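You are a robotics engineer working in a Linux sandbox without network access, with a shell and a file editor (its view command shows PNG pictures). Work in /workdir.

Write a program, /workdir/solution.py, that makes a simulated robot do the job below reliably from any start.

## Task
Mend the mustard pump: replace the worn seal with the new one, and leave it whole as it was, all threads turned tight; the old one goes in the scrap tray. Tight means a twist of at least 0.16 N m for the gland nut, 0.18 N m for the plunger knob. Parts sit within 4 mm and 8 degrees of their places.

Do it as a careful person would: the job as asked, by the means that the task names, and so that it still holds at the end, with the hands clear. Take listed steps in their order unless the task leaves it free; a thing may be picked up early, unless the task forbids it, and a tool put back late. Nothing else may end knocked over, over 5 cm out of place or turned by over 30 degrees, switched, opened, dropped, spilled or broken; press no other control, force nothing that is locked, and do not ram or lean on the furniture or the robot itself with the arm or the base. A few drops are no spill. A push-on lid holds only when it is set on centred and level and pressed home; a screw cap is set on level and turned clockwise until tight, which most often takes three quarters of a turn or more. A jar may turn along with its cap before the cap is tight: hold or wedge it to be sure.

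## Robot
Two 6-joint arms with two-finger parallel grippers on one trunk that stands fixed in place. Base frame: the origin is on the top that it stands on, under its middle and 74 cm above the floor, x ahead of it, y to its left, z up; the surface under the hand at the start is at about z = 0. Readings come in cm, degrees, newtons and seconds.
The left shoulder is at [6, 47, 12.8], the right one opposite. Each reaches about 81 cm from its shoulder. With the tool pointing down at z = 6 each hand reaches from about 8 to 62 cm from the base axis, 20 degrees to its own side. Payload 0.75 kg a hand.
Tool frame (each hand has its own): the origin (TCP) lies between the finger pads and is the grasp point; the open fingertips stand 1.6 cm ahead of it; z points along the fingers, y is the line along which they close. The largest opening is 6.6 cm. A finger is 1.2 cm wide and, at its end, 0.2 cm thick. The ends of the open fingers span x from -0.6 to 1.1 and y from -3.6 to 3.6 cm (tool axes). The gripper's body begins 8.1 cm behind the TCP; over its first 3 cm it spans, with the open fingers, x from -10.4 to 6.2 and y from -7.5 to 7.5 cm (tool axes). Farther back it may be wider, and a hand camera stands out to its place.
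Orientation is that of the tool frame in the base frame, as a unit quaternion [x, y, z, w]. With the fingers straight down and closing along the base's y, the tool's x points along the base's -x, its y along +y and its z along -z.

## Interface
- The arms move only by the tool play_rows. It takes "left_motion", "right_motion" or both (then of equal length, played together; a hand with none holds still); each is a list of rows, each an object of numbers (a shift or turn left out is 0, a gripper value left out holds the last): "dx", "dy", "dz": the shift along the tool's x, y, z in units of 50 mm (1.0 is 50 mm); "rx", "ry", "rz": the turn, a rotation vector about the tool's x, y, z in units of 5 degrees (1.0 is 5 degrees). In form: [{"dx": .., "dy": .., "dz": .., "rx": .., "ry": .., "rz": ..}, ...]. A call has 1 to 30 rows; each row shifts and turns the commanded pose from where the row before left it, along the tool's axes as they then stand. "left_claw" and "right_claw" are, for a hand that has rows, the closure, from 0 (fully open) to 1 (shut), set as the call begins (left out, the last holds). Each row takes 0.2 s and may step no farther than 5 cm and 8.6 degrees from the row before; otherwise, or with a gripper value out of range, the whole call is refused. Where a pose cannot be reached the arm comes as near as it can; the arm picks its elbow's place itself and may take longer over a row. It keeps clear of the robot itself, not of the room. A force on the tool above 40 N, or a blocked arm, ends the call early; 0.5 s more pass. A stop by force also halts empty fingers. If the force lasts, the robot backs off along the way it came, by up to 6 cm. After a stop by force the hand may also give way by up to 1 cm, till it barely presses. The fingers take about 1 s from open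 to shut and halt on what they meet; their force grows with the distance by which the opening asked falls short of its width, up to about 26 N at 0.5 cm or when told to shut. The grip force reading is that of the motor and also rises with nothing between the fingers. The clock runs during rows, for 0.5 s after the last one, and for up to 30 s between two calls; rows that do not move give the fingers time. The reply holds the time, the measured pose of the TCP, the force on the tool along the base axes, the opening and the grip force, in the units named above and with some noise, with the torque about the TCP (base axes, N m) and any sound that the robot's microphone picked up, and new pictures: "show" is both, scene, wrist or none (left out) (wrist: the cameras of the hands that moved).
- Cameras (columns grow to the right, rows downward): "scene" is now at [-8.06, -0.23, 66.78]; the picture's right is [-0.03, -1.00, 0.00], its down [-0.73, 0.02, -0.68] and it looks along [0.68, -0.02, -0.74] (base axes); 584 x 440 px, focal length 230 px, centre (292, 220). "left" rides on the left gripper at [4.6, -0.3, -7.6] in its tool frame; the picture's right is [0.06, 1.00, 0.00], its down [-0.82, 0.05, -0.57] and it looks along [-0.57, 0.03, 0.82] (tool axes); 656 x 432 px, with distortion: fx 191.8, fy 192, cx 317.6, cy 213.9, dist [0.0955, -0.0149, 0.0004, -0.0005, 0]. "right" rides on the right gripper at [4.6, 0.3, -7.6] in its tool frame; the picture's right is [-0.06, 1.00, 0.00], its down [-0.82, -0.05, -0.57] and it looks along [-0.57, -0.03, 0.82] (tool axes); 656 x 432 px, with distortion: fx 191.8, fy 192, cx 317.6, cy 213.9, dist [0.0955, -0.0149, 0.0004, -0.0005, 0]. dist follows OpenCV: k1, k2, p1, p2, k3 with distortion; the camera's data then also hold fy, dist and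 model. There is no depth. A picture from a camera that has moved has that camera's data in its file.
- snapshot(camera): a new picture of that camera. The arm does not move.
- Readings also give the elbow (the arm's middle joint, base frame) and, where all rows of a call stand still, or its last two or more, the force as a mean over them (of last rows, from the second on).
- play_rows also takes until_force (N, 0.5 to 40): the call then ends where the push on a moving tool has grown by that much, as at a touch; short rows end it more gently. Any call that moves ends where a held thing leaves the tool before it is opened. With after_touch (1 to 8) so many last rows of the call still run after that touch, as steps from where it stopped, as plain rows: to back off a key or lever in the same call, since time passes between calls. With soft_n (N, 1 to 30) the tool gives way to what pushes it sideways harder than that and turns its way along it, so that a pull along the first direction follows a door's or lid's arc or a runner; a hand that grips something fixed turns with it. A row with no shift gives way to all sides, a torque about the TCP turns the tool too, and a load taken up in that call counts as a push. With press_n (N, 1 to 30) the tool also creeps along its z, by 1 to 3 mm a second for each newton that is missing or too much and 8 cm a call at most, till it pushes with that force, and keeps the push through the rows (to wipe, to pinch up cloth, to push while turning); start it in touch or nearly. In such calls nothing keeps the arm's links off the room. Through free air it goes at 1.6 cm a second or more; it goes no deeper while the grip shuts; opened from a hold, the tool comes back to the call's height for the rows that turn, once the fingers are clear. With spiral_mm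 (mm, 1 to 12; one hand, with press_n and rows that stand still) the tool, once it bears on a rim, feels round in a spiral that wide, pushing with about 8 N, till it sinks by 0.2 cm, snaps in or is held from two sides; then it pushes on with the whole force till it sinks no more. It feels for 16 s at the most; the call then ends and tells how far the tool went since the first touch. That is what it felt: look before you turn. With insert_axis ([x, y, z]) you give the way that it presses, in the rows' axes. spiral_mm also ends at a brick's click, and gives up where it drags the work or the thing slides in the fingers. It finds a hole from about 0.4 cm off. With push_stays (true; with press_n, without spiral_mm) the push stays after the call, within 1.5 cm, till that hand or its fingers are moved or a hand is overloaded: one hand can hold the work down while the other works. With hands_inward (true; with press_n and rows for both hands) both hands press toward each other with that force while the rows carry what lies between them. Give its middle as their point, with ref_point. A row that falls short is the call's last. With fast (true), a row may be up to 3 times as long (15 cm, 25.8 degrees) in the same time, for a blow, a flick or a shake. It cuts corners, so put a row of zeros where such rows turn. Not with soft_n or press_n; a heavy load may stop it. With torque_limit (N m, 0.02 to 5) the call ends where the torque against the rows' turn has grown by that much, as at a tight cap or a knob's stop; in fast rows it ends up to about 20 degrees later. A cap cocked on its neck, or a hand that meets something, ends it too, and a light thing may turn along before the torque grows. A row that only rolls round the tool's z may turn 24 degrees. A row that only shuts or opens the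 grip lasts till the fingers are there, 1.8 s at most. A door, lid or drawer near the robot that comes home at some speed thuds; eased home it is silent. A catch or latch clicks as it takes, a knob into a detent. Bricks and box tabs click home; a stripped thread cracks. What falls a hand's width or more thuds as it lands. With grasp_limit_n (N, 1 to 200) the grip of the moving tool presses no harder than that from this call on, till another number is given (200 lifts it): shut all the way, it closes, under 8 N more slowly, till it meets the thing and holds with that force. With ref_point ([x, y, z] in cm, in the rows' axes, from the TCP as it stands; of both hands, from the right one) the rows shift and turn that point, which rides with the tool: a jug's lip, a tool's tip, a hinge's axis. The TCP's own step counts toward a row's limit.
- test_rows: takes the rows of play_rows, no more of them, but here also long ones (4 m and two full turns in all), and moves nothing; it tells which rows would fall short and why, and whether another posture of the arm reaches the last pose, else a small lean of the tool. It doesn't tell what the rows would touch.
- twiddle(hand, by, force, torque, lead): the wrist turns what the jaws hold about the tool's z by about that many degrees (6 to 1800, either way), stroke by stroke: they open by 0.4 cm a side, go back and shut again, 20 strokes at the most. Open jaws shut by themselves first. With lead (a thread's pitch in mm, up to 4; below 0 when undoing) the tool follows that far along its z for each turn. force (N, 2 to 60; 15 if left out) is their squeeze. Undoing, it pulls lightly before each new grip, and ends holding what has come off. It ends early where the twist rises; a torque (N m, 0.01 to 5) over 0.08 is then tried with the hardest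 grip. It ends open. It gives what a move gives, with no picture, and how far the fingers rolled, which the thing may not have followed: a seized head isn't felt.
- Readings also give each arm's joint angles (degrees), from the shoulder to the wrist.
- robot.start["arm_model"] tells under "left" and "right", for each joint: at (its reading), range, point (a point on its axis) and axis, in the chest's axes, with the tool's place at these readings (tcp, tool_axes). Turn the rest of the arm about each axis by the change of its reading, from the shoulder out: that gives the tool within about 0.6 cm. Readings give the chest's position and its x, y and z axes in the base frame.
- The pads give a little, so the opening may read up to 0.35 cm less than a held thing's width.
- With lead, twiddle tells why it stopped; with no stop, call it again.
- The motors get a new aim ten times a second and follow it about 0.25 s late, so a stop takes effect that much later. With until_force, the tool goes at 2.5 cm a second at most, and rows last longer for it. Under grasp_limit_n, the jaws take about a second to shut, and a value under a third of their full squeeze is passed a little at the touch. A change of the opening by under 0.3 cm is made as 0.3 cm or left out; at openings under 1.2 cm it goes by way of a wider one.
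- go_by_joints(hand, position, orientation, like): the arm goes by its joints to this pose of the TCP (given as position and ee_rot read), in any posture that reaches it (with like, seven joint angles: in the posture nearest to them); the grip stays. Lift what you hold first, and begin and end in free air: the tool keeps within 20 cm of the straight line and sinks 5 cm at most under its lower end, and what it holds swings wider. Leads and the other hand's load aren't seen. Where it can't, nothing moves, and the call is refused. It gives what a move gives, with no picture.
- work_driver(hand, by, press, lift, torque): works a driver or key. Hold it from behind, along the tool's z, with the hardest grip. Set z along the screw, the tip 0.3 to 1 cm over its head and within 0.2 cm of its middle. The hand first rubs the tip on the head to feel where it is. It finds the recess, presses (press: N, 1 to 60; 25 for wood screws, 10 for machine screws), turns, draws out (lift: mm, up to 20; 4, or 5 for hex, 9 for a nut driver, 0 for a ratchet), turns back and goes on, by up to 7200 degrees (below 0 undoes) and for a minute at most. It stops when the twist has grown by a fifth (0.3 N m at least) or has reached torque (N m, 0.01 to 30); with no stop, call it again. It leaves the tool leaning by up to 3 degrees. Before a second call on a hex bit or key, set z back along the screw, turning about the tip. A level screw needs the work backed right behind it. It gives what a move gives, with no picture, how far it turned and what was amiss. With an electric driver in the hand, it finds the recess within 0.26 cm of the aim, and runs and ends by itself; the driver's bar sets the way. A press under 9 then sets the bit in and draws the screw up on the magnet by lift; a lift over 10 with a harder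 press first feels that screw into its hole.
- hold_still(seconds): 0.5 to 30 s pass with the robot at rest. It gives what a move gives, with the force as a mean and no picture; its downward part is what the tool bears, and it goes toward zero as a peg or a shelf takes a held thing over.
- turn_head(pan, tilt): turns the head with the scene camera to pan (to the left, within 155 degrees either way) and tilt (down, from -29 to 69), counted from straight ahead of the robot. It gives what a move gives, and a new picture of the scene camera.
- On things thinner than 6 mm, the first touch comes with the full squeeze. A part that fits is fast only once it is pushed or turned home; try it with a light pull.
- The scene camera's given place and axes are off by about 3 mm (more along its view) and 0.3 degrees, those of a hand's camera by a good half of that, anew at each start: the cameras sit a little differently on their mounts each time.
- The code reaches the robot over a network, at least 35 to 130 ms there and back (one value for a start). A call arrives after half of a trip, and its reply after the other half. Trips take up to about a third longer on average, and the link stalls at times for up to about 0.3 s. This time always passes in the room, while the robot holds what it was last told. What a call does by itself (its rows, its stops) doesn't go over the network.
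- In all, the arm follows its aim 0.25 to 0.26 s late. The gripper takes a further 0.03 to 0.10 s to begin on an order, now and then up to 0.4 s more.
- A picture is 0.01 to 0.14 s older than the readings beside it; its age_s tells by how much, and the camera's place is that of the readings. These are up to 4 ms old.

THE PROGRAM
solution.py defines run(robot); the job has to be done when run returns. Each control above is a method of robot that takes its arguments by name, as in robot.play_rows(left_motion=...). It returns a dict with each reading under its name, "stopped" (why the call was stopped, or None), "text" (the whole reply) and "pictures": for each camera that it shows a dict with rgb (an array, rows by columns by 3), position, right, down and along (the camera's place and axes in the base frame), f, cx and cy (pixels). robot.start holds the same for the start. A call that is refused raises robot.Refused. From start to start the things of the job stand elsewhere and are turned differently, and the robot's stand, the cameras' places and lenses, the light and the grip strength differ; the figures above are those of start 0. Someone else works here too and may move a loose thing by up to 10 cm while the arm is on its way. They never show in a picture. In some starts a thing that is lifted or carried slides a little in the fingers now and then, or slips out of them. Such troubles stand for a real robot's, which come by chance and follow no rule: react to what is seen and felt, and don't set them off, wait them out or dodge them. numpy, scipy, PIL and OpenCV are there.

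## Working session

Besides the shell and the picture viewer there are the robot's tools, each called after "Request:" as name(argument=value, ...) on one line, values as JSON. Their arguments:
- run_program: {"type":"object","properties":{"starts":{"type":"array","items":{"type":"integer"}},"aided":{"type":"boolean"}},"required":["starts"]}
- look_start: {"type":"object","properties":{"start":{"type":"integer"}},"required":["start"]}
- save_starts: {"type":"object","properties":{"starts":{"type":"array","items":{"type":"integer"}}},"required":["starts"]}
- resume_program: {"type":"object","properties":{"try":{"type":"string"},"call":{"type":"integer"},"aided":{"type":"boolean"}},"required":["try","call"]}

Start 0 reads:
time_s: 0.0
left_position: [30.08, 47.04, 33.43]
left_ee_rot: [0.001, 1.0, 0.0, -0.005]
left_force: [0.6, -0.9, -0.6]
left_torque: [0.01, -0.03, 0.0]
left_grip_width: 6.6
left_grasp_force: 0.1
left_joint angles: [-0.1, -18.5, 0.0, 88.5, 0.0, 110.7, -0.2]
left_elbow: [2.1, 47.01, 43.12]
right_position: [30.76, -17.41, 33.84]
right_ee_rot: [-0.003, 1.0, -0.004, -0.004]
right_force: [-0.9, -0.5, -0.5]
right_torque: [-0.01, -0.05, 0.02]
right_grip_width: 6.6
right_grasp_force: 0.2
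right_joint angles: [50.0, 11.2, 0.0, 53.7, 0.1, 115.8, 49.8]
right_elbow: [13.49, -38.0, 41.1]
chest position: [0.01, -0.02, 12.81]
chest axes: [[1.0, -0.0002, 0.0], [0.0002, 1.0, 0.0], [0.0, 0.0, 1.0]]
head pan, tilt: [-1.6, 47.3]
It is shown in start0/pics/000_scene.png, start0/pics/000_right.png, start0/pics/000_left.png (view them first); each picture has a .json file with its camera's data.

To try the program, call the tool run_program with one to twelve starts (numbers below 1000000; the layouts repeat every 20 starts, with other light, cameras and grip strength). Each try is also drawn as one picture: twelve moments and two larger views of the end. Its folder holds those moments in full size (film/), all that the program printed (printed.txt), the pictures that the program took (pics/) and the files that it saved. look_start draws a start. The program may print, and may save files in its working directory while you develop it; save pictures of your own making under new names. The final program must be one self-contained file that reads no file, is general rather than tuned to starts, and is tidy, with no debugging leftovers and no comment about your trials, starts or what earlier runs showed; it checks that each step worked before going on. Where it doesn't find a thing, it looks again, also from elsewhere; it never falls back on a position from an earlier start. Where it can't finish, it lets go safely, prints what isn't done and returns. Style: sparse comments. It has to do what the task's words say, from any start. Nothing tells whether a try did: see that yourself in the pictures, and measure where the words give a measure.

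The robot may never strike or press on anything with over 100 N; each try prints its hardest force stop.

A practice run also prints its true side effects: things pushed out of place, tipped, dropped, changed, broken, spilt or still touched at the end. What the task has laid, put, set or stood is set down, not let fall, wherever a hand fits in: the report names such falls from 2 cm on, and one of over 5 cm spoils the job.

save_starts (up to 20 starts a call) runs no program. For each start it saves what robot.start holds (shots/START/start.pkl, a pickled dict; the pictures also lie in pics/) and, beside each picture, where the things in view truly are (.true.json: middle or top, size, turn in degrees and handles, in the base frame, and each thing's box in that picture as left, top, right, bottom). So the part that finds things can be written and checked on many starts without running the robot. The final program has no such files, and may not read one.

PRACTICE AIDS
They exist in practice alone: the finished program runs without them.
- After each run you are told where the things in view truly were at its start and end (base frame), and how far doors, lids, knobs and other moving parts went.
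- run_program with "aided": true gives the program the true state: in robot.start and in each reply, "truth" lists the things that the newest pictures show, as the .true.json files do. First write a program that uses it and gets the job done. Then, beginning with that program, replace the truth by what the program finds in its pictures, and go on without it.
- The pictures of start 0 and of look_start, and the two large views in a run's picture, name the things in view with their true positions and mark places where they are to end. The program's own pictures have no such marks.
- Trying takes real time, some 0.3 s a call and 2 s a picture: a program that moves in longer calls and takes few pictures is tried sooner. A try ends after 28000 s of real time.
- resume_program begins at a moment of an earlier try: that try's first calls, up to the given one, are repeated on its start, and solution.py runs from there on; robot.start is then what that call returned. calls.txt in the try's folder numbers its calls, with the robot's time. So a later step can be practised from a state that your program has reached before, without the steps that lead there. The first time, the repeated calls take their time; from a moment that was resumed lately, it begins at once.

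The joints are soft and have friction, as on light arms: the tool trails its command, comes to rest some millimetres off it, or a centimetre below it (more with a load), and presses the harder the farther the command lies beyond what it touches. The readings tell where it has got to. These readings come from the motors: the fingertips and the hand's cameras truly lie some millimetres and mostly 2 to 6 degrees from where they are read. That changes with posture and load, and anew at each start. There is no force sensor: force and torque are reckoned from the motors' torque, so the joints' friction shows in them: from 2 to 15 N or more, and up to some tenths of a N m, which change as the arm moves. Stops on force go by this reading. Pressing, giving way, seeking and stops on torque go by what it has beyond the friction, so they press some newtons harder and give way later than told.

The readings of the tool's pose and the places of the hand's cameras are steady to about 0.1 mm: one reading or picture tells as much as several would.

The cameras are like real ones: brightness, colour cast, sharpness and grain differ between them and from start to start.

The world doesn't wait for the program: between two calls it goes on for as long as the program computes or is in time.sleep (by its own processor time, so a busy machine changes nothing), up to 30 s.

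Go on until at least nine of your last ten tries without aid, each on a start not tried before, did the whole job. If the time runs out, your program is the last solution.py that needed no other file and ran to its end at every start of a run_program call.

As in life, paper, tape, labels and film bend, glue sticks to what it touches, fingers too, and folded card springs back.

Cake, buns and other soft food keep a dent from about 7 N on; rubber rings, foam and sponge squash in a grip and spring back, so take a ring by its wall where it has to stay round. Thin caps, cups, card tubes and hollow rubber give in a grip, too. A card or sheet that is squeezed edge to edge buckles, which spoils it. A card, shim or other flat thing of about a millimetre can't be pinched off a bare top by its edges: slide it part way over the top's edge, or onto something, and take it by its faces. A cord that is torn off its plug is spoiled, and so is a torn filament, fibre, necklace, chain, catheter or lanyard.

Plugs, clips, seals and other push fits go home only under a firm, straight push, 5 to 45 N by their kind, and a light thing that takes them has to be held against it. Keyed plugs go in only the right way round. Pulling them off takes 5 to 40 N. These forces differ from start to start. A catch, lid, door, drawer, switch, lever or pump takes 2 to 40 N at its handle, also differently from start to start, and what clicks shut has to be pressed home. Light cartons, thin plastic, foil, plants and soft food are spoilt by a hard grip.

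```bash
cd /workdir; ls -laR . | head -50; cat start0/pics/*.json; nproc; free -g; python3 -c "import cv2, scipy, numpy; print(cv2.__version__, scipy.__version__, numpy.__version__)"
```

```text
.:
total 16
drwxr-xr-x  4 agent agent 4096 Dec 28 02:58 .
drwxr-xr-x 22 root  root  4096 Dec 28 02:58 ..
drwxr-xr-x  2 agent agent 4096 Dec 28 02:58 pics
drwxr-xr-x  3 agent agent 4096 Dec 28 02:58 start0

./pics:
total 8
drwxr-xr-x 2 agent agent 4096 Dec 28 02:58 .
drwxr-xr-x 4 agent agent 4096 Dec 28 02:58 ..

./start0:
total 12
drwxr-xr-x 3 agent agent 4096 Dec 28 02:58 .
drwxr-xr-x 4 agent agent 4096 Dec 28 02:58 ..
drwxr-xr-x 2 agent agent 4096 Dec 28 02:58 pics

./start0/pics:
total 1032
drwxr-xr-x 2 agent agent   4096 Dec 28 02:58 .
drwxr-xr-x 3 agent agent   4096 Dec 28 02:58 ..
-rw-r--r-- 1 agent agent    274 Jan  1  1970 000_left.json
-rw-r--r-- 1 agent agent 343737 Jan  1  1970 000_left.png
-rw-r--r-- 1 agent agent    277 Jan  1  1970 000_right.json
-rw-r--r-- 1 agent agent 323646 Jan  1  1970 000_right.png
-rw-r--r-- 1 agent agent    194 Jan  1  1970 000_scene.json
-rw-r--r-- 1 agent agent 363705 Jan  1  1970 000_scene.png
{"position": [25.54, 46.73, 41.05], "right": [-0.0585, 0.9983, 0.0005], "down": [0.8232, 0.0479, 0.5657], "along": [0.5647, 0.0335, -0.8246], "f": 191.8, "cx": 317.6, "cy": 213.9, "fy": 192.0, "dist": [0.0955, -0.0149, 0.0004, -0.0005, 0], "model": "radial", "age_s": 0.036}{"position": [26.19, -17.17, 41.43], "right": [0.0558, 0.9984, -0.0091], "down": [0.8223, -0.0408, 0.5674], "along": [0.5662, -0.0391, -0.8233], "f": 191.8, "cx": 317.6, "cy": 213.9, "fy": 192.0, "dist": [0.0955, -0.0149, 0.0004, -0.0005, 0], "model": "radial", "age_s": 0.041}{"position": [-8.06, -0.23, 66.78], "right": [-0.0286, -0.9996, 0.0], "down": [-0.7348, 0.021, -0.678], "along":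 [0.6777, -0.0194, -0.7351], "f": 230.4, "cx": 292.0, "cy": 220.0, "age_s": 0.051}2
               total        used        free      shared  buff/cache   available
Mem:               3           0           3           0           0           3
Swap:              0           0           0
4.12.0 1.16.1 2.3.5
```

View /workdir/start0/pics/000_scene.png

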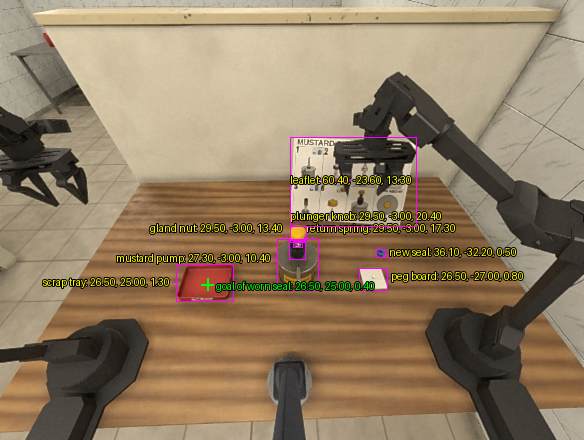

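View /workdir/start0/pics/000_right.png

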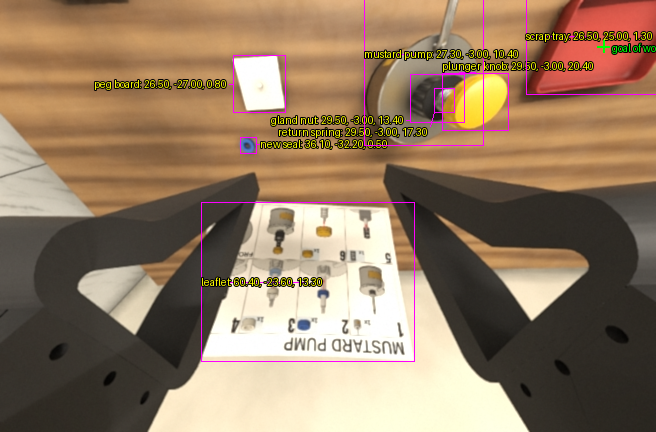

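View /workdir/start0/pics/000_left.png

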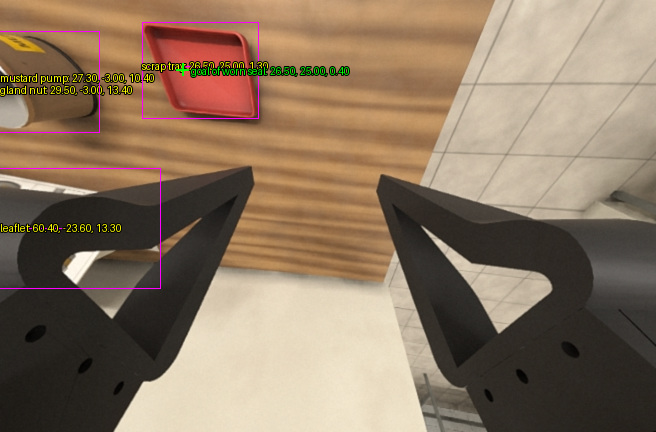

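Request:
save_starts(starts=[0,1,2,3,4,5,6,7,8,9,10,11,12,13,14,15,16,17,18,19])

```text
shots/0: start.pkl, pics/000_scene.true.json, pics/000_right.true.json, pics/000_left.true.json
shots/1: start.pkl, pics/000_scene.true.json, pics/000_right.true.json, pics/000_left.true.json
shots/2: start.pkl, pics/000_scene.true.json, pics/000_right.true.json, pics/000_left.true.json
shots/3: start.pkl, pics/000_scene.true.json, pics/000_right.true.json, pics/000_left.true.json
shots/4: start.pkl, pics/000_scene.true.json, pics/000_right.true.json, pics/000_left.true.json
shots/5: start.pkl, pics/000_scene.true.json, pics/000_right.true.json, pics/000_left.true.json
shots/6: start.pkl, pics/000_scene.true.json, pics/000_right.true.json, pics/000_left.true.json
shots/7: start.pkl, pics/000_scene.true.json, pics/000_right.true.json, pics/000_left.true.json
shots/8: start.pkl, pics/000_scene.true.json, pics/000_right.true.json, pics/000_left.true.json
shots/9: start.pkl, pics/000_scene.true.json, pics/000_right.true.json, pics/000_left.true.json
shots/10: start.pkl, pics/000_scene.true.json, pics/000_right.true.json, pics/000_left.true.json
shots/11: start.pkl, pics/000_scene.true.json, pics/000_right.true.json, pics/000_left.true.json
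shots/12: start.pkl, pics/000_scene.true.json, pics/000_right.true.json, pics/000_left.true.json
shots/13: start.pkl, pics/000_scene.true.json, pics/000_right.true.json, pics/000_left.true.json
shots/14: start.pkl, pics/000_scene.true.json, pics/000_right.true.json, pics/000_left.true.json
shots/15: start.pkl, pics/000_scene.true.json, pics/000_right.true.json, pics/000_left.true.json
shots/16: start.pkl, pics/000_scene.true.json, pics/000_right.true.json, pics/000_left.true.json
shots/17: start.pkl, pics/000_scene.true.json, pics/000_right.true.json, pics/000_left.true.json
shots/18: start.pkl, pics/000_scene.true.json, pics/000_right.true.json, pics/000_left.true.json
shots/19: start.pkl, pics/000_scene.true.json, pics/000_right.true.json, pics/000_left.true.json
```

```bash
cd /workdir; ls -R shots/0; cat shots/0/pics/000_scene.true.json; echo; cat shots/0/pics/000_right.true.json; python3 -c "
import pickle
d=pickle.load(open('shots/0/start.pkl','rb'))
for k,v in d.items():
    if k=='pictures':
        for c,p in v.items(): print(c,{a:(b if a!='rgb' else b.shape) for a,b in p.items()})
    else: print(k,':',v)
"
```

```text
shots/0:
pics
start.pkl

shots/0/pics:
000_left.json
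000_left.png
000_left.true.json
000_right.json
000_right.png
000_right.true.json
000_scene.json
000_scene.png
000_scene.true.json
{"time_s": 0.0, "things": [{"name": "new seal", "centre": [36.1, -32.2, 0.5], "size": [2.7, 2.7, 1.0], "yaw": -52.0, "tilt": 0, "foot_top_z": [0.0, 1.0], "box": [376, 249, 385, 257]}, {"name": "return spring", "centre": [29.5, -3.0, 17.3], "size": [2.2, 2.1, 4.0], "yaw": -90.0, "tilt": 0, "foot_top_z": [15.3, 19.3], "box": [293, 241, 302, 247]}, {"name": "gland nut", "centre": [29.5, -3.0, 13.4], "size": [4.4, 4.4, 3.8], "yaw": -90.0, "tilt": 0, "foot_top_z": [11.5, 15.3], "box": [289, 240, 305, 259]}, {"name": "plunger knob", "centre": [29.5, -3.0, 20.4], "size": [4.2, 4.2, 2.1], "yaw": -90.0, "tilt": 0, "foot_top_z": [19.3, 21.4], "box": [290, 226, 306, 242]}, {"name": "scrap tray", "top": [26.5, 25.0, 0.4], "size": [13.6, 9.6], "yaw": -90.0}, {"name": "mustard pump", "centre": [27.3, -3.0, 10.4], "size": [12.0, 16.5, 20.8], "yaw": -90.0, "tilt": 0, "foot_top_z": [0.0, 20.8], "box": [277, 239, 318, 290]}, {"name": "peg board", "centre": [26.5, -27.0, 0.8], "size": [7.0, 7.0, 1.6], "yaw": -90.0, "tilt": 0, "foot_top_z": [0.0, 1.6], "box": [359, 268, 387, 290]}, {"name": "leaflet", "centre": [60.4, -23.6, 13.3], "size": [42.0, 19.3, 26.5], "yaw": -98.0, "tilt": 0, "foot_top_z": [0.0, 26.5], "box": [290, 137, 416, 226]}, {"name": "scrap tray", "centre": [26.5, 25.0, 1.3], "size": [15.0, 11.0, 2.5], "yaw": -90.0, "tilt": 0, "foot_top_z": [0.0, 2.5], "box": [176, 264, 233, 301]}]}
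{"time_s": 0.0, "things": [{"name": "new seal", "centre": [36.1, -32.2, 0.5], "size": [2.7, 2.7, 1.0], "yaw": -52.0, "tilt": 0, "foot_top_z": [0.0, 1.0], "box": [240, 137, 256, 153]}, {"name": "return spring", "centre": [29.5, -3.0, 17.3], "size": [2.2, 2.1, 4.0], "yaw": -90.0, "tilt": 0, "foot_top_z": [15.3, 19.3], "box": [434, 88, 454, 112]}, {"name": "gland nut", "centre": [29.5, -3.0, 13.4], "size": [4.4, 4.4, 3.8], "yaw": -90.0, "tilt": 0, "foot_top_z": [11.5, 15.3], "box": [410, 74, 464, 122]}, {"name": "plunger knob", "centre": [29.5, -3.0, 20.4], "size": [4.2, 4.2, 2.1], "yaw": -90.0, "tilt": 0, "foot_top_z": [19.3, 21.4], "box": [442, 73, 508, 130]}, {"name": "scrap tray", "top": [26.5, 25.0, 0.4], "size": [13.6, 9.6], "yaw": -90.0}, {"name": "mustard pump", "centre": [27.3, -3.0, 10.4], "size": [12.0, 16.5, 20.8], "yaw": -90.0, "tilt": 0, "foot_top_z": [0.0, 20.8], "box": [364, -12, 483, 145]}, {"name": "peg board", "centre": [26.5, -27.0, 0.8], "size": [7.0, 7.0, 1.6], "yaw": -90.0, "tilt": 0, "foot_top_z": [0.0, 1.6], "box": [233, 55, 285, 112]}, {"name": "leaflet", "centre": [60.4, -23.6, 13.3], "size": [42.0, 19.3, 26.5], "yaw": -98.0, "tilt": 0, "foot_top_z": [0.0, 26.5], "box": [201, 202, 414, 361]}, {"name": "scrap tray", "centre": [26.5, 25.0, 1.3], "size": [15.0, 11.0, 2.5], "yaw": -90.0, "tilt": 0, "foot_top_z": [0.0, 2.5], "box": [526, -17, 666, 94]}]}stopped : None
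text : time_s: 0.0
left_position: [30.08, 47.04, 33.43]
left_ee_rot: [0.001, 1.0, 0.0, -0.005]
left_force: [0.6, -0.9, -0.6]
left_torque: [0.01, -0.03, 0.0]
left_grip_width: 6.6
left_grasp_force: 0.1
left_joint angles: [-0.1, -18.5, 0.0, 88.5, 0.0, 110.7, -0.2]
left_elbow: [2.1, 47.01, 43.12]
right_position: [30.76, -17.41, 33.84]
right_ee_rot: [-0.003, 1.0, -0.004, -0.004]
right_force: [-0.9, -0.5, -0.5]
right_torque: [-0.01, -0.05, 0.02]
right_grip_width: 6.6
right_grasp_force: 0.2
right_joint angles: [50.0, 11.2, 0.0, 53.7, 0.1, 115.8, 49.8]
right_elbow: [13.49, -38.0, 41.1]
chest position: [0.01, -0.02, 12.81]
chest axes: [[1.0, -0.0002, 0.0], [0.0002, 1.0, 0.0], [0.0, 0.0, 1.0]]
head pan, tilt: [-1.6, 47.3]
time_s : 0.0
left_position : [30.08, 47.04, 33.43]
left_ee_rot : [0.001, 1.0, 0.0, -0.005]
left_force : [0.6, -0.9, -0.6]
left_torque : [0.01, -0.03, 0.0]
left_grip_width : 6.6
left_grasp_force : 0.1
left_joint angles : [-0.1, -18.5, 0.0, 88.5, 0.0, 110.7, -0.2]
left_elbow : [2.1, 47.01, 43.12]
right_position : [30.76, -17.41, 33.84]
right_ee_rot : [-0.003, 1.0, -0.004, -0.004]
right_force : [-0.9, -0.5, -0.5]
right_torque : [-0.01, -0.05, 0.02]
right_grip_width : 6.6
right_grasp_force : 0.2
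right_joint angles : [50.0, 11.2, 0.0, 53.7, 0.1, 115.8, 49.8]
right_elbow : [13.49, -38.0, 41.1]
chest position : [0.01, -0.02, 12.81]
chest axes : [[1.0, -0.0002, 0.0], [0.0002, 1.0, 0.0], [0.0, 0.0, 1.0]]
head pan, tilt : [-1.6, 47.3]
scene {'position': array([-8.06, -0.23, 66.78]), 'right': array([-0.0286, -0.9996,  0.    ]), 'down': array([-0.7348,  0.021 , -0.678 ]), 'along': array([ 0.6777, -0.0194, -0.7351]), 'f': 230.4, 'cx': 292.0, 'cy': 220.0, 'age_s': 0.051, 'rgb': (440, 584, 3)}
right {'position': array([ 26.19, -17.17,  41.43]), 'right': array([ 0.0558,  0.9984, -0.0091]), 'down': array([ 0.8223, -0.0408,  0.5674]), 'along': array([ 0.5662, -0.0391, -0.8233]), 'f': 191.8, 'cx': 317.6, 'cy': 213.9, 'fy': 192.0, 'dist': array([ 0.0955, -0.0149,  0.0004, -0.0005,  0.    ]), 'model': 'radial', 'age_s': 0.041, 'rgb': (432, 656, 3)}
left {'position': array([25.54, 46.73, 41.05]), 'right': array([-5.850e-02,  9.983e-01,  5.000e-04]), 'down': array([0.8232, 0.0479, 0.5657]), 'along': array([ 0.5647,  0.0335, -0.8246]), 'f': 191.8, 'cx': 317.6, 'cy': 213.9, 'fy': 192.0, 'dist': array([ 0.0955, -0.0149,  0.0004, -0.0005,  0.    ]), 'model': 'radial', 'age_s': 0.036, 'rgb': (432, 656, 3)}
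arm_model : {'left': {'at': [-0.13, -18.54, 0.01, 88.53, 0.02, 110.67, -0.21], 'range': [[-175.0, 175.0], [-104.0, 70.0], [0.0, 0.0], [2.0, 178.0], [-175.0, 175.0], [-105.0, 126.0], [-175.0, 175.0]], 'point': [[6.0, 47.0, -4.8], [6.0, 47.0, 0.0], [6.0, 47.0, 0.0], [2.11, 46.99, 30.34], [20.9, 47.03, 37.18], [30.3, 47.05, 40.6], [30.18, 47.05, 30.13]], 'axis': [[0.0, 0.0, -1.0], [-0.0022, 1.0, 0.0], [0.0, 0.0, 0.0], [-0.0022, 1.0, 0.0], [-0.9397, -0.0021, -0.3421], [-0.0021, 1.0, -0.0002], [0.0116, 0.0003, 0.9999]], 'slides': [False, False, False, False, False, False, False], 'tcp': [30.07, 47.05, 20.63], 'tool_axes': [[-0.9999, 0.0008, 0.0108], [0.0008, 1.0, -0.0003], [-0.0108, -0.0003, -0.9999]]}, 'right': {'at': [50.01, 11.24, 0.0, 53.65, 0.14, 115.85, 49.76], 'range': [[-175.0, 175.0], [-104.0, 70.0], [0.0, 0.0], [2.0, 178.0], [-175.0, 175.0], [-105.0, 126.0], [-175.0, 175.0]], 'point': [[6.0, -47.0, -4.8], [6.0, -47.0, 0.0], [6.0, -47.0, 0.0], [13.51, -38.05, 28.27], [25.15, -24.17, 36.76], [30.97, -17.23, 41.0], [30.86, -17.32, 30.53]], 'axis': [[0.0, 0.0, 1.0], [-0.7662, 0.6426, 0.0], [0.0, 0.0, 0.0], [-0.7662, 0.6426, 0.0], [0.5819, 0.6938, 0.4244], [-0.7669, 0.6418, 0.0023], [-0.01, -0.0084, -0.9999]], 'slides': [False, False, False, False, False, False, False], 'tcp': [30.77, -17.4, 21.03], 'tool_axes': [[-0.9999, -0.0046, 0.0092], [-0.0047, 1.0, -0.0084], [-0.0092, -0.0084, -0.9999]]}}
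```

```bash
cd /workdir; python3 -c "
import cv2, numpy as np
ims=[cv2.imread(f'shots/{i}/pics/000_scene.png') for i in range(20)]
print([i.shape for i in ims])
for k in range(2):
    rows=[np.hstack([cv2.resize(ims[k*10+r*4+c] if r*4+c<10 else ims[0]*0,(500,376)) for c in range(4)]) for r in range(3)]
    cv2.imwrite(f'/tmp/m{k}.png',np.vstack(rows))
"
```

```text
[(440, 584, 3), (440, 584, 3), (440, 584, 3), (440, 584, 3), (440, 584, 3), (440, 584, 3), (440, 584, 3), (440, 584, 3), (440, 584, 3), (440, 584, 3), (440, 584, 3), (440, 584, 3), (440, 584, 3), (440, 584, 3), (440, 584, 3), (440, 584, 3), (440, 584, 3), (440, 584, 3), (440, 584, 3), (440, 584, 3)]
```

View /tmp/m0.png

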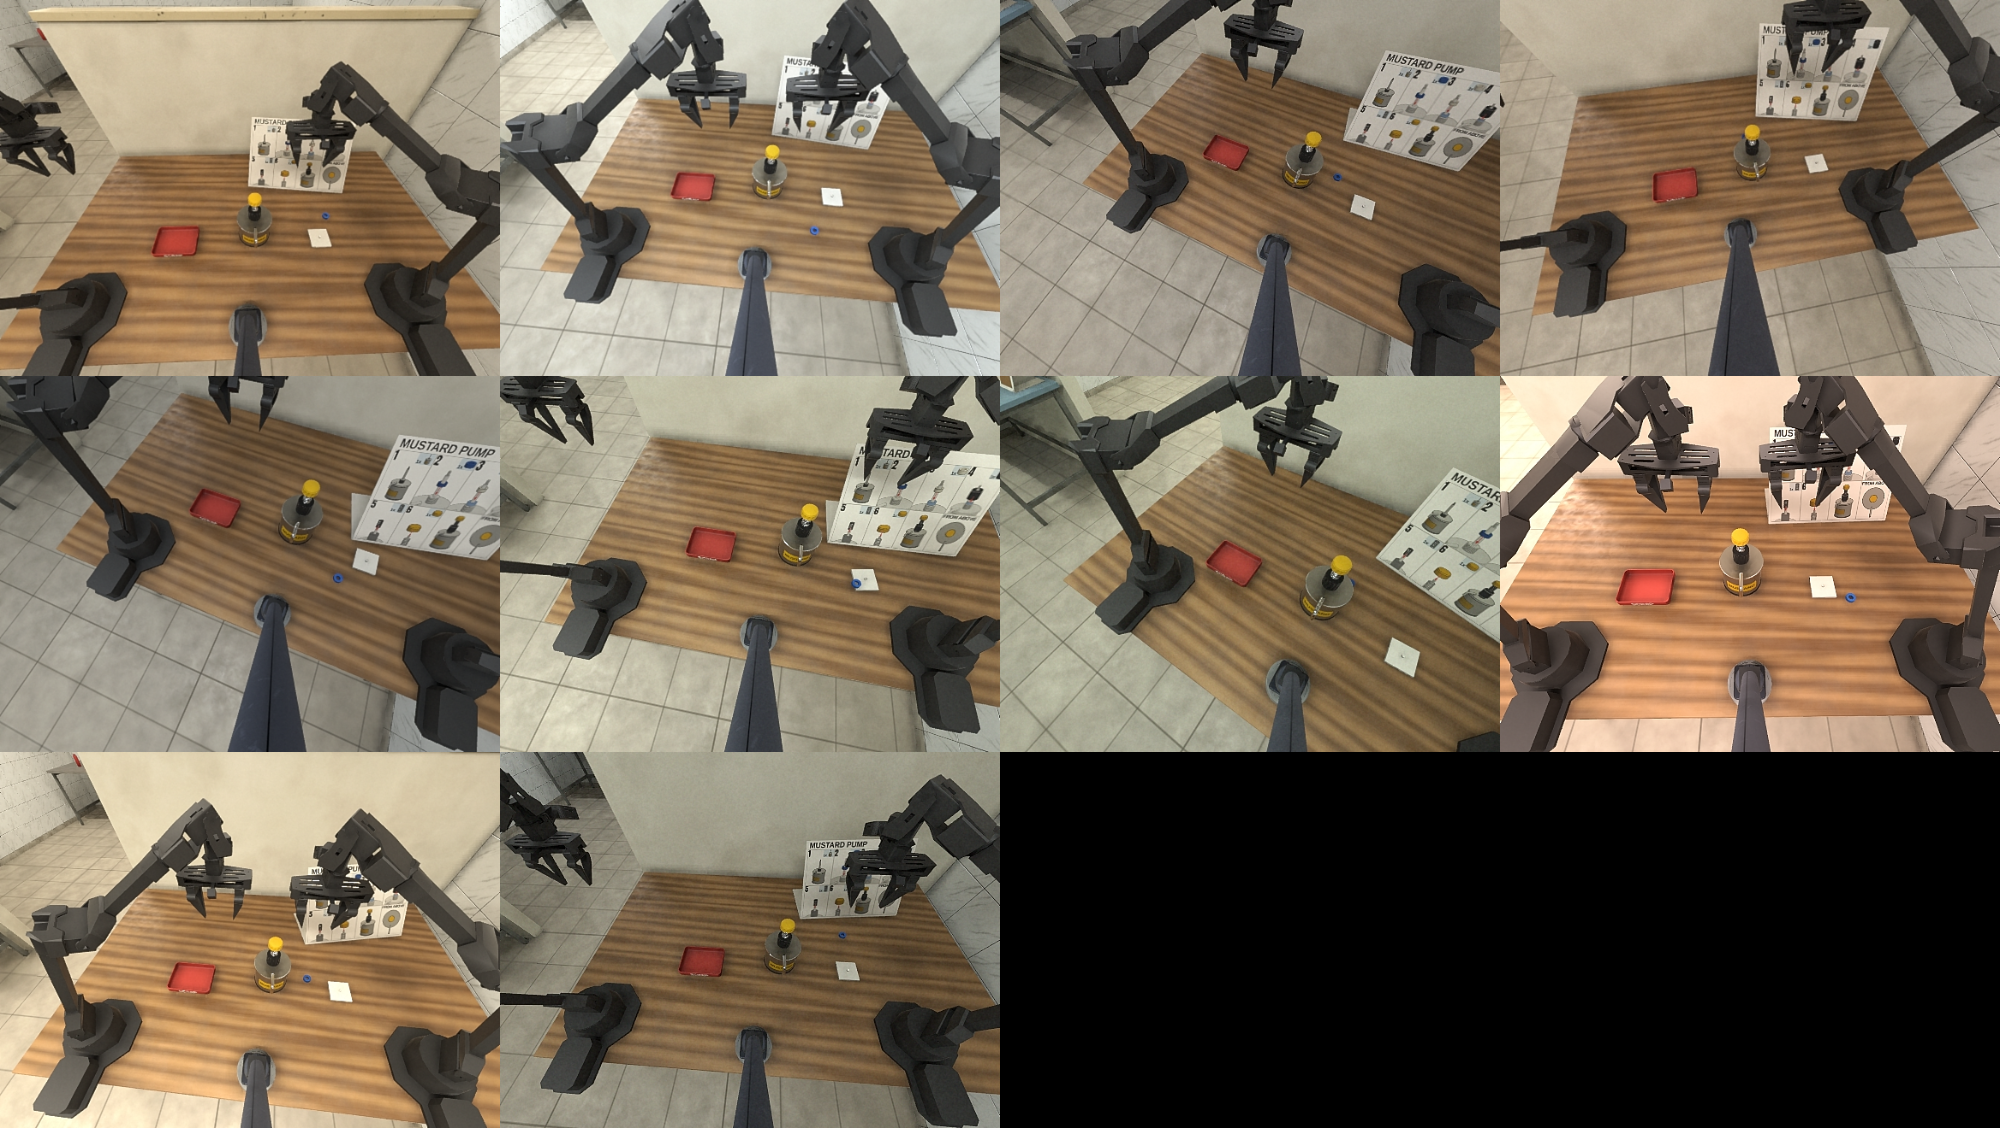

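View /tmp/m1.png

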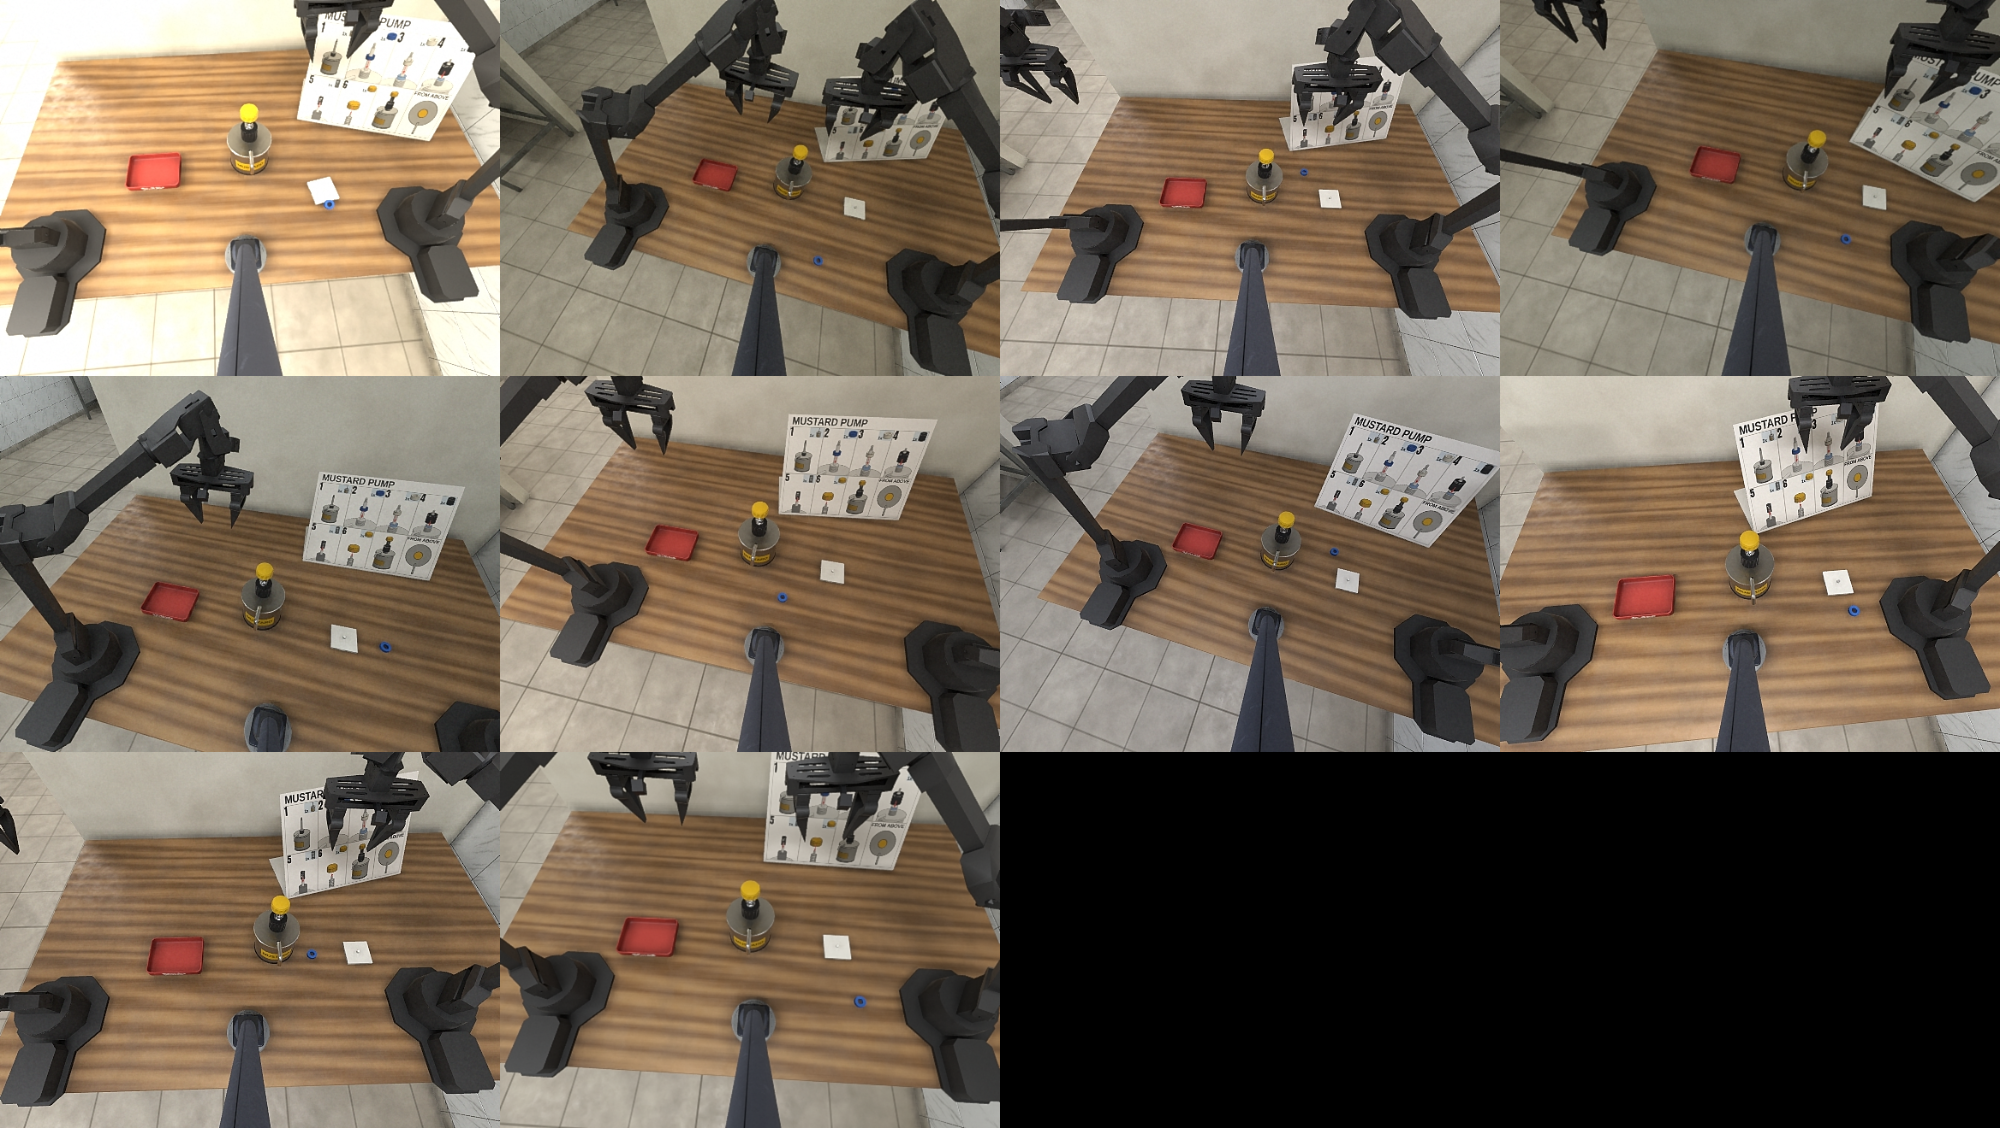

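```bash
cd /workdir; python3 -c "
import json,pickle
for i in range(20):
    t=json.load(open(f'shots/{i}/pics/000_scene.true.json'))['things']
    d=pickle.load(open(f'shots/{i}/start.pkl','rb'))
    print(i,d['left_position'],d['right_position'],d['chest position'],d['head pan, tilt'],d['pictures']['scene']['f'],d['pictures']['scene']['position'])
    for x in t:
        if 'centre' in x: print('    ',x['name'],x['centre'],x['size'],x['yaw'])
"
```

```text
0 [30.08, 47.04, 33.43] [30.76, -17.41, 33.84] [0.01, -0.02, 12.81] [-1.6, 47.3] 230.4 [-8.06 -0.23 66.78]
     new seal [36.1, -32.2, 0.5] [2.7, 2.7, 1.0] -52.0
     return spring [29.5, -3.0, 17.3] [2.2, 2.1, 4.0] -90.0
     gland nut [29.5, -3.0, 13.4] [4.4, 4.4, 3.8] -90.0
     plunger knob [29.5, -3.0, 20.4] [4.2, 4.2, 2.1] -90.0
     mustard pump [27.3, -3.0, 10.4] [12.0, 16.5, 20.8] -90.0
     peg board [26.5, -27.0, 0.8] [7.0, 7.0, 1.6] -90.0
     leaflet [60.4, -23.6, 13.3] [42.0, 19.3, 26.5] -98.0
     scrap tray [26.5, 25.0, 1.3] [15.0, 11.0, 2.5] -90.0
1 [26.34, 11.86, 33.79] [26.42, -11.63, 33.75] [-0.0, 0.01, 12.82] [4.7, 60.0] 227.7 [-9.35  0.55 65.16]
     new seal [12.9, -19.4, 0.5] [2.7, 2.7, 1.0] 132.0
     return spring [29.5, -3.0, 17.3] [2.2, 2.1, 4.0] -90.0
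     gland nut [29.5, -3.0, 13.4] [4.4, 4.4, 3.8] -90.0
     plunger knob [29.5, -3.0, 20.4] [4.2, 4.2, 2.1] -90.0
     mustard pump [27.3, -3.0, 10.4] [12.0, 16.5, 20.8] -90.0
     scrap tray [26.5, 25.0, 1.3] [15.0, 11.0, 2.5] -90.0
     peg board [26.5, -27.0, 0.8] [7.0, 7.0, 1.6] -90.0
2 [29.9, 18.86, 33.82] [30.04, -46.92, 32.48] [-0.0, -0.02, 12.8] [25.0, 64.4] 233.4 [-10.44   2.6   64.66]
     new seal [34.2, -11.4, 0.5] [2.7, 2.7, 1.0] 93.0
     return spring [29.5, 2.0, 17.3] [2.2, 2.1, 4.0] -90.0
     gland nut [29.5, 2.0, 13.4] [4.4, 4.4, 3.8] -90.0
     plunger knob [29.5, 2.0, 20.4] [4.2, 4.2, 2.1] -90.0
     mustard pump [27.3, 2.0, 10.4] [12.0, 16.5, 20.8] -90.0
     scrap tray [26.5, 30.0, 1.3] [15.0, 11.0, 2.5] -90.0
     peg board [26.5, -22.0, 0.8] [7.0, 7.0, 1.6] -90.0
     leaflet [63.1, -29.5, 13.3] [42.0, 19.3, 26.5] -85.0
3 [30.12, 46.99, 35.61] [28.03, -21.59, 35.9] [0.0, -0.01, 12.81] [-10.4, 67.8] 229.2 [-10.38  -1.03  64.32]
     new seal [38.2, -7.8, 0.5] [2.7, 2.7, 1.0] 36.0
     return spring [24.5, -8.0, 17.3] [2.2, 2.1, 4.0] -90.0
     gland nut [24.5, -8.0, 13.4] [4.4, 4.4, 3.8] -90.0
     plunger knob [24.5, -8.0, 20.4] [4.2, 4.2, 2.1] -90.0
     mustard pump [22.3, -8.0, 10.4] [12.0, 16.5, 20.8] -90.0
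     peg board [21.5, -32.0, 0.8] [7.0, 7.0, 1.6] -90.0
     leaflet [52.4, -36.6, 13.3] [42.0, 19.3, 26.5] -104.0
4 [29.42, 19.6, 33.81] [30.06, -46.93, 32.53] [0.01, -0.0, 12.79] [22.3, 68.8] 255.8 [-10.82   2.12  64.22]
     new seal [17.8, -15.2, 0.5] [2.7, 2.7, 1.0] -150.0
     return spring [29.5, 2.0, 17.3] [2.2, 2.1, 4.0] -90.0
     gland nut [29.5, 2.0, 13.4] [4.4, 4.4, 3.8] -90.0
     plunger knob [29.5, 2.0, 20.4] [4.2, 4.2, 2.1] -90.0
     leaflet [46.3, -34.8, 13.3] [42.0, 19.3, 26.5] -78.0
     mustard pump [27.3, 2.0, 10.4] [12.0, 16.5, 20.8] -90.0
     scrap tray [26.5, 30.0, 1.3] [15.0, 11.0, 2.5] -90.0
     peg board [26.5, -22.0, 0.8] [7.0, 7.0, 1.6] -90.0
5 [30.08, 47.0, 33.67] [29.63, -19.28, 33.83] [-0.0, -0.0, 12.79] [9.7, 63.7] 258.9 [-9.86  1.05 64.74]
     new seal [20.4, -27.4, 1.3] [2.7, 2.7, 1.0] -35.0
     return spring [29.5, -8.0, 17.3] [2.2, 2.1, 4.0] -90.0
     gland nut [29.5, -8.0, 13.4] [4.4, 4.4, 3.8] -90.0
     plunger knob [29.5, -8.0, 20.4] [4.2, 4.2, 2.1] -90.0
     mustard pump [27.3, -8.0, 10.4] [12.0, 16.5, 20.8] -90.0
     leaflet [45.0, -39.1, 13.3] [42.0, 19.3, 26.5] -88.0
     peg board [22.6, -30.3, 0.8] [7.0, 7.0, 1.6] -80.0
     scrap tray [26.5, 20.0, 1.3] [15.0, 11.0, 2.5] -90.0
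6 [29.11, 20.11, 33.87] [30.09, -47.01, 32.5] [-0.01, 0.0, 12.79] [32.6, 57.9] 279.0 [-10.18   3.72  65.41]
     new seal [34.7, -3.4, 0.5] [2.7, 2.7, 1.0] -117.0
     return spring [24.5, 2.0, 17.3] [2.2, 2.1, 4.0] -90.0
     gland nut [24.5, 2.0, 13.4] [4.4, 4.4, 3.8] -90.0
     plunger knob [24.5, 2.0, 20.4] [4.2, 4.2, 2.1] -90.0
     mustard pump [22.3, 2.0, 10.4] [12.0, 16.5, 20.8] -90.0
     scrap tray [21.5, 30.0, 1.3] [15.0, 11.0, 2.5] -90.0
     leaflet [52.2, -29.9, 13.3] [42.0, 19.3, 26.5] -105.0
     peg board [21.5, -22.0, 0.8] [7.0, 7.0, 1.6] -90.0
7 [26.16, 12.33, 33.84] [27.44, -8.83, 33.65] [-0.0, -0.01, 12.82] [-0.5, 56.4] 290.6 [-8.940e+00 -6.000e-02  6.559e+01]
     new seal [22.8, -29.5, 0.5] [2.7, 2.7, 1.0] 41.0
     return spring [29.5, 2.0, 17.3] [2.2, 2.1, 4.0] -90.0
     gland nut [29.5, 2.0, 13.4] [4.4, 4.4, 3.8] -90.0
     plunger knob [29.5, 2.0, 20.4] [4.2, 4.2, 2.1] -90.0
     mustard pump [27.3, 2.0, 10.4] [12.0, 16.5, 20.8] -90.0
     peg board [26.5, -22.0, 0.8] [7.0, 7.0, 1.6] -90.0
     scrap tray [26.5, 30.0, 1.3] [15.0, 11.0, 2.5] -90.0
8 [26.8, 10.72, 33.76] [26.22, -12.06, 33.74] [0.01, -0.0, 12.81] [5.3, 50.0] 239.5 [-8.34  0.71 66.41]
     new seal [30.5, -16.2, 0.5] [2.7, 2.7, 1.0] -64.0
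     return spring [29.5, -3.0, 17.3] [2.2, 2.1, 4.0] -90.0
     gland nut [29.5, -3.0, 13.4] [4.4, 4.4, 3.8] -90.0
     plunger knob [29.5, -3.0, 20.4] [4.2, 4.2, 2.1] -90.0
     mustard pump [27.3, -3.0, 10.4] [12.0, 16.5, 20.8] -90.0
     scrap tray [26.5, 25.0, 1.3] [15.0, 11.0, 2.5] -90.0
     peg board [26.5, -27.0, 0.8] [7.0, 7.0, 1.6] -90.0
9 [30.06, 47.03, 33.48] [26.71, -23.25, 33.81] [-0.01, 0.0, 12.81] [3.9, 54.4] 236.4 [-8.74  0.5  65.84]
     new seal [42.6, -33.5, 0.5] [2.7, 2.7, 1.0] 122.0
     return spring [29.5, -8.0, 17.3] [2.2, 2.1, 4.0] -90.0
     gland nut [29.5, -8.0, 13.4] [4.4, 4.4, 3.8] -90.0
     plunger knob [29.5, -8.0, 20.4] [4.2, 4.2, 2.1] -90.0
     mustard pump [27.3, -8.0, 10.4] [12.0, 16.5, 20.8] -90.0
     peg board [26.5, -32.0, 0.8] [7.0, 7.0, 1.6] -90.0
     scrap tray [26.5, 20.0, 1.3] [15.0, 11.0, 2.5] -90.0
10 [30.1, 47.1, 33.42] [30.66, -17.52, 33.77] [-0.01, 0.0, 12.8] [-4.3, 65.2] 286.3 [-9.97 -0.45 64.58]
     new seal [12.6, -23.9, 0.9] [2.7, 2.7, 1.0] 111.0
     return spring [29.5, -3.0, 17.3] [2.2, 2.1, 4.0] -90.0
     gland nut [29.5, -3.0, 13.4] [4.4, 4.4, 3.8] -90.0
     plunger knob [29.5, -3.0, 20.4] [4.2, 4.2, 2.1] -90.0
     mustard pump [27.3, -3.0, 10.4] [12.0, 16.5, 20.8] -90.0
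     peg board [17.1, -23.2, 0.8] [7.0, 7.0, 1.6] -79.0
     leaflet [46.8, -42.7, 13.3] [42.0, 19.3, 26.5] -106.0
     scrap tray [26.5, 25.0, 1.3] [15.0, 11.0, 2.5] -90.0
11 [26.88, 10.59, 33.72] [26.57, -11.34, 33.76] [-0.0, -0.01, 12.81] [14.9, 61.0] 230.3 [-9.66  1.69 65.04]
     new seal [5.2, -16.3, 0.5] [2.7, 2.7, 1.0] 119.0
     return spring [29.5, -3.0, 17.3] [2.2, 2.1, 4.0] -90.0
     gland nut [29.5, -3.0, 13.4] [4.4, 4.4, 3.8] -90.0
     plunger knob [29.5, -3.0, 20.4] [4.2, 4.2, 2.1] -90.0
     mustard pump [27.3, -3.0, 10.4] [12.0, 16.5, 20.8] -90.0
     scrap tray [26.5, 25.0, 1.3] [15.0, 11.0, 2.5] -90.0
     peg board [26.5, -27.0, 0.8] [7.0, 7.0, 1.6] -90.0
12 [30.11, 47.04, 33.46] [25.2, -14.11, 33.83] [-0.0, -0.02, 12.8] [2.2, 62.0] 232.0 [-9.58  0.24 64.93]
     new seal [32.4, -18.9, 0.5] [2.7, 2.7, 1.0] 53.0
     return spring [24.5, -3.0, 17.3] [2.2, 2.1, 4.0] -90.0
     gland nut [24.5, -3.0, 13.4] [4.4, 4.4, 3.8] -90.0
     plunger knob [24.5, -3.0, 20.4] [4.2, 4.2, 2.1] -90.0
     mustard pump [22.3, -3.0, 10.4] [12.0, 16.5, 20.8] -90.0
     peg board [21.5, -27.0, 0.8] [7.0, 7.0, 1.6] -90.0
     scrap tray [21.5, 25.0, 1.3] [15.0, 11.0, 2.5] -90.0
     leaflet [56.1, -32.7, 13.3] [42.0, 19.3, 26.5] -78.0
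13 [30.08, 46.93, 33.37] [28.62, -20.81, 33.79] [0.0, -0.0, 12.82] [12.6, 67.3] 251.7 [-10.36   1.27  64.37]
     new seal [6.2, -23.8, 0.5] [2.7, 2.7, 1.0] -179.0
     return spring [24.5, -8.0, 17.3] [2.2, 2.1, 4.0] -90.0
     gland nut [24.5, -8.0, 13.4] [4.4, 4.4, 3.8] -90.0
     plunger knob [24.5, -8.0, 20.4] [4.2, 4.2, 2.1] -90.0
     mustard pump [22.3, -8.0, 10.4] [12.0, 16.5, 20.8] -90.0
     peg board [21.5, -32.0, 0.8] [7.0, 7.0, 1.6] -90.0
     leaflet [43.1, -46.5, 13.3] [42.0, 19.3, 26.5] -110.0
     scrap tray [21.5, 20.0, 1.3] [15.0, 11.0, 2.5] -90.0
14 [30.56, 17.85, 33.79] [30.06, -47.0, 32.52] [-0.0, -0.01, 12.81] [13.3, 49.2] 289.4 [-8.44  1.79 66.52]
     new seal [26.4, -28.0, 0.5] [2.7, 2.7, 1.0] -176.0
     return spring [29.5, 7.0, 17.3] [2.2, 2.1, 4.0] -90.0
     gland nut [29.5, 7.0, 13.4] [4.4, 4.4, 3.8] -90.0
     plunger knob [29.5, 7.0, 20.4] [4.2, 4.2, 2.1] -90.0
     mustard pump [27.3, 7.0, 10.4] [12.0, 16.5, 20.8] -90.0
     scrap tray [26.5, 35.0, 1.3] [15.0, 11.0, 2.5] -90.0
     peg board [26.5, -17.0, 0.8] [7.0, 7.0, 1.6] -90.0
15 [30.86, 32.15, 33.87] [30.06, -47.04, 32.53] [0.01, 0.01, 12.81] [11.4, 61.4] 271.1 [-9.63  1.29 64.99]
     new seal [15.1, -3.0, 0.5] [2.7, 2.7, 1.0] -73.0
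     return spring [29.5, 7.0, 17.3] [2.2, 2.1, 4.0] -90.0
     gland nut [29.5, 7.0, 13.4] [4.4, 4.4, 3.8] -90.0
     plunger knob [29.5, 7.0, 20.4] [4.2, 4.2, 2.1] -90.0
     scrap tray [26.5, 35.0, 1.3] [15.0, 11.0, 2.5] -90.0
     mustard pump [27.3, 7.0, 10.4] [12.0, 16.5, 20.8] -90.0
     peg board [26.5, -17.0, 0.8] [7.0, 7.0, 1.6] -90.0
16 [30.28, 18.25, 33.79] [30.07, -46.96, 32.55] [-0.01, -0.01, 12.8] [16.6, 65.3] 245.0 [-10.23   1.72  64.56]
     new seal [31.0, -16.7, 0.5] [2.7, 2.7, 1.0] -56.0
     return spring [24.5, 2.0, 17.3] [2.2, 2.1, 4.0] -90.0
     gland nut [24.5, 2.0, 13.4] [4.4, 4.4, 3.8] -90.0
     plunger knob [24.5, 2.0, 20.4] [4.2, 4.2, 2.1] -90.0
     mustard pump [22.3, 2.0, 10.4] [12.0, 16.5, 20.8] -90.0
     scrap tray [21.5, 30.0, 1.3] [15.0, 11.0, 2.5] -90.0
     leaflet [54.9, -29.2, 13.3] [42.0, 19.3, 26.5] -100.0
     peg board [21.5, -22.0, 0.8] [7.0, 7.0, 1.6] -90.0
17 [30.08, 46.98, 33.55] [30.8, -17.37, 33.87] [0.0, 0.01, 12.8] [-5.0, 62.2] 297.5 [-9.61 -0.56 64.91]
     new seal [8.1, -29.2, 0.5] [2.7, 2.7, 1.0] -45.0
     return spring [19.5, -3.0, 17.3] [2.2, 2.1, 4.0] -90.0
     gland nut [19.5, -3.0, 13.4] [4.4, 4.4, 3.8] -90.0
     plunger knob [19.5, -3.0, 20.4] [4.2, 4.2, 2.1] -90.0
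     leaflet [49.6, -23.2, 13.3] [42.0, 19.3, 26.5] -74.0
     mustard pump [17.3, -3.0, 10.4] [12.0, 16.5, 20.8] -90.0
     peg board [16.5, -27.0, 0.8] [7.0, 7.0, 1.6] -90.0
     scrap tray [16.5, 25.0, 1.3] [15.0, 11.0, 2.5] -90.0
18 [30.04, 46.96, 33.45] [28.55, -20.82, 33.81] [-0.0, -0.02, 12.8] [-1.5, 61.0] 290.3 [-9.45 -0.18 65.04]
     new seal [21.3, -18.8, 0.5] [2.7, 2.7, 1.0] -44.0
     return spring [24.5, -8.0, 17.3] [2.2, 2.1, 4.0] -90.0
     gland nut [24.5, -8.0, 13.4] [4.4, 4.4, 3.8] -90.0
     plunger knob [24.5, -8.0, 20.4] [4.2, 4.2, 2.1] -90.0
     mustard pump [22.3, -8.0, 10.4] [12.0, 16.5, 20.8] -90.0
     peg board [21.5, -32.0, 0.8] [7.0, 7.0, 1.6] -90.0
     leaflet [56.0, -31.5, 13.3] [42.0, 19.3, 26.5] -76.0
     scrap tray [21.5, 20.0, 1.3] [15.0, 11.0, 2.5] -90.0
19 [30.16, 18.47, 33.82] [27.16, -10.0, 33.74] [-0.0, 0.03, 12.8] [3.0, 63.5] 297.7 [-9.75  0.33 64.77]
     new seal [6.6, -26.3, 0.5] [2.7, 2.7, 1.0] 27.0
     return spring [24.5, 2.0, 17.3] [2.2, 2.1, 4.0] -90.0
     gland nut [24.5, 2.0, 13.4] [4.4, 4.4, 3.8] -90.0
     plunger knob [24.5, 2.0, 20.4] [4.2, 4.2, 2.1] -90.0
     mustard pump [22.3, 2.0, 10.4] [12.0, 16.5, 20.8] -90.0
     peg board [21.5, -22.0, 0.8] [7.0, 7.0, 1.6] -90.0
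     scrap tray [21.5, 30.0, 1.3] [15.0, 11.0, 2.5] -90.0
     leaflet [60.6, -22.3, 13.3] [42.0, 19.3, 26.5] -92.0
```

```bash
cd /workdir; python3 -c "
import cv2, numpy as np
a=cv2.imread('shots/15/pics/000_scene.png')[30:190,315:525]
b=cv2.imread('shots/10/pics/000_scene.png')[10:170,345:555]
cv2.imwrite('/tmp/a.png',np.vstack([cv2.resize(x,None,fx=5,fy=5,interpolation=cv2.INTER_CUBIC) for x in (a,b)]))
"
```

```text
(no output)
```

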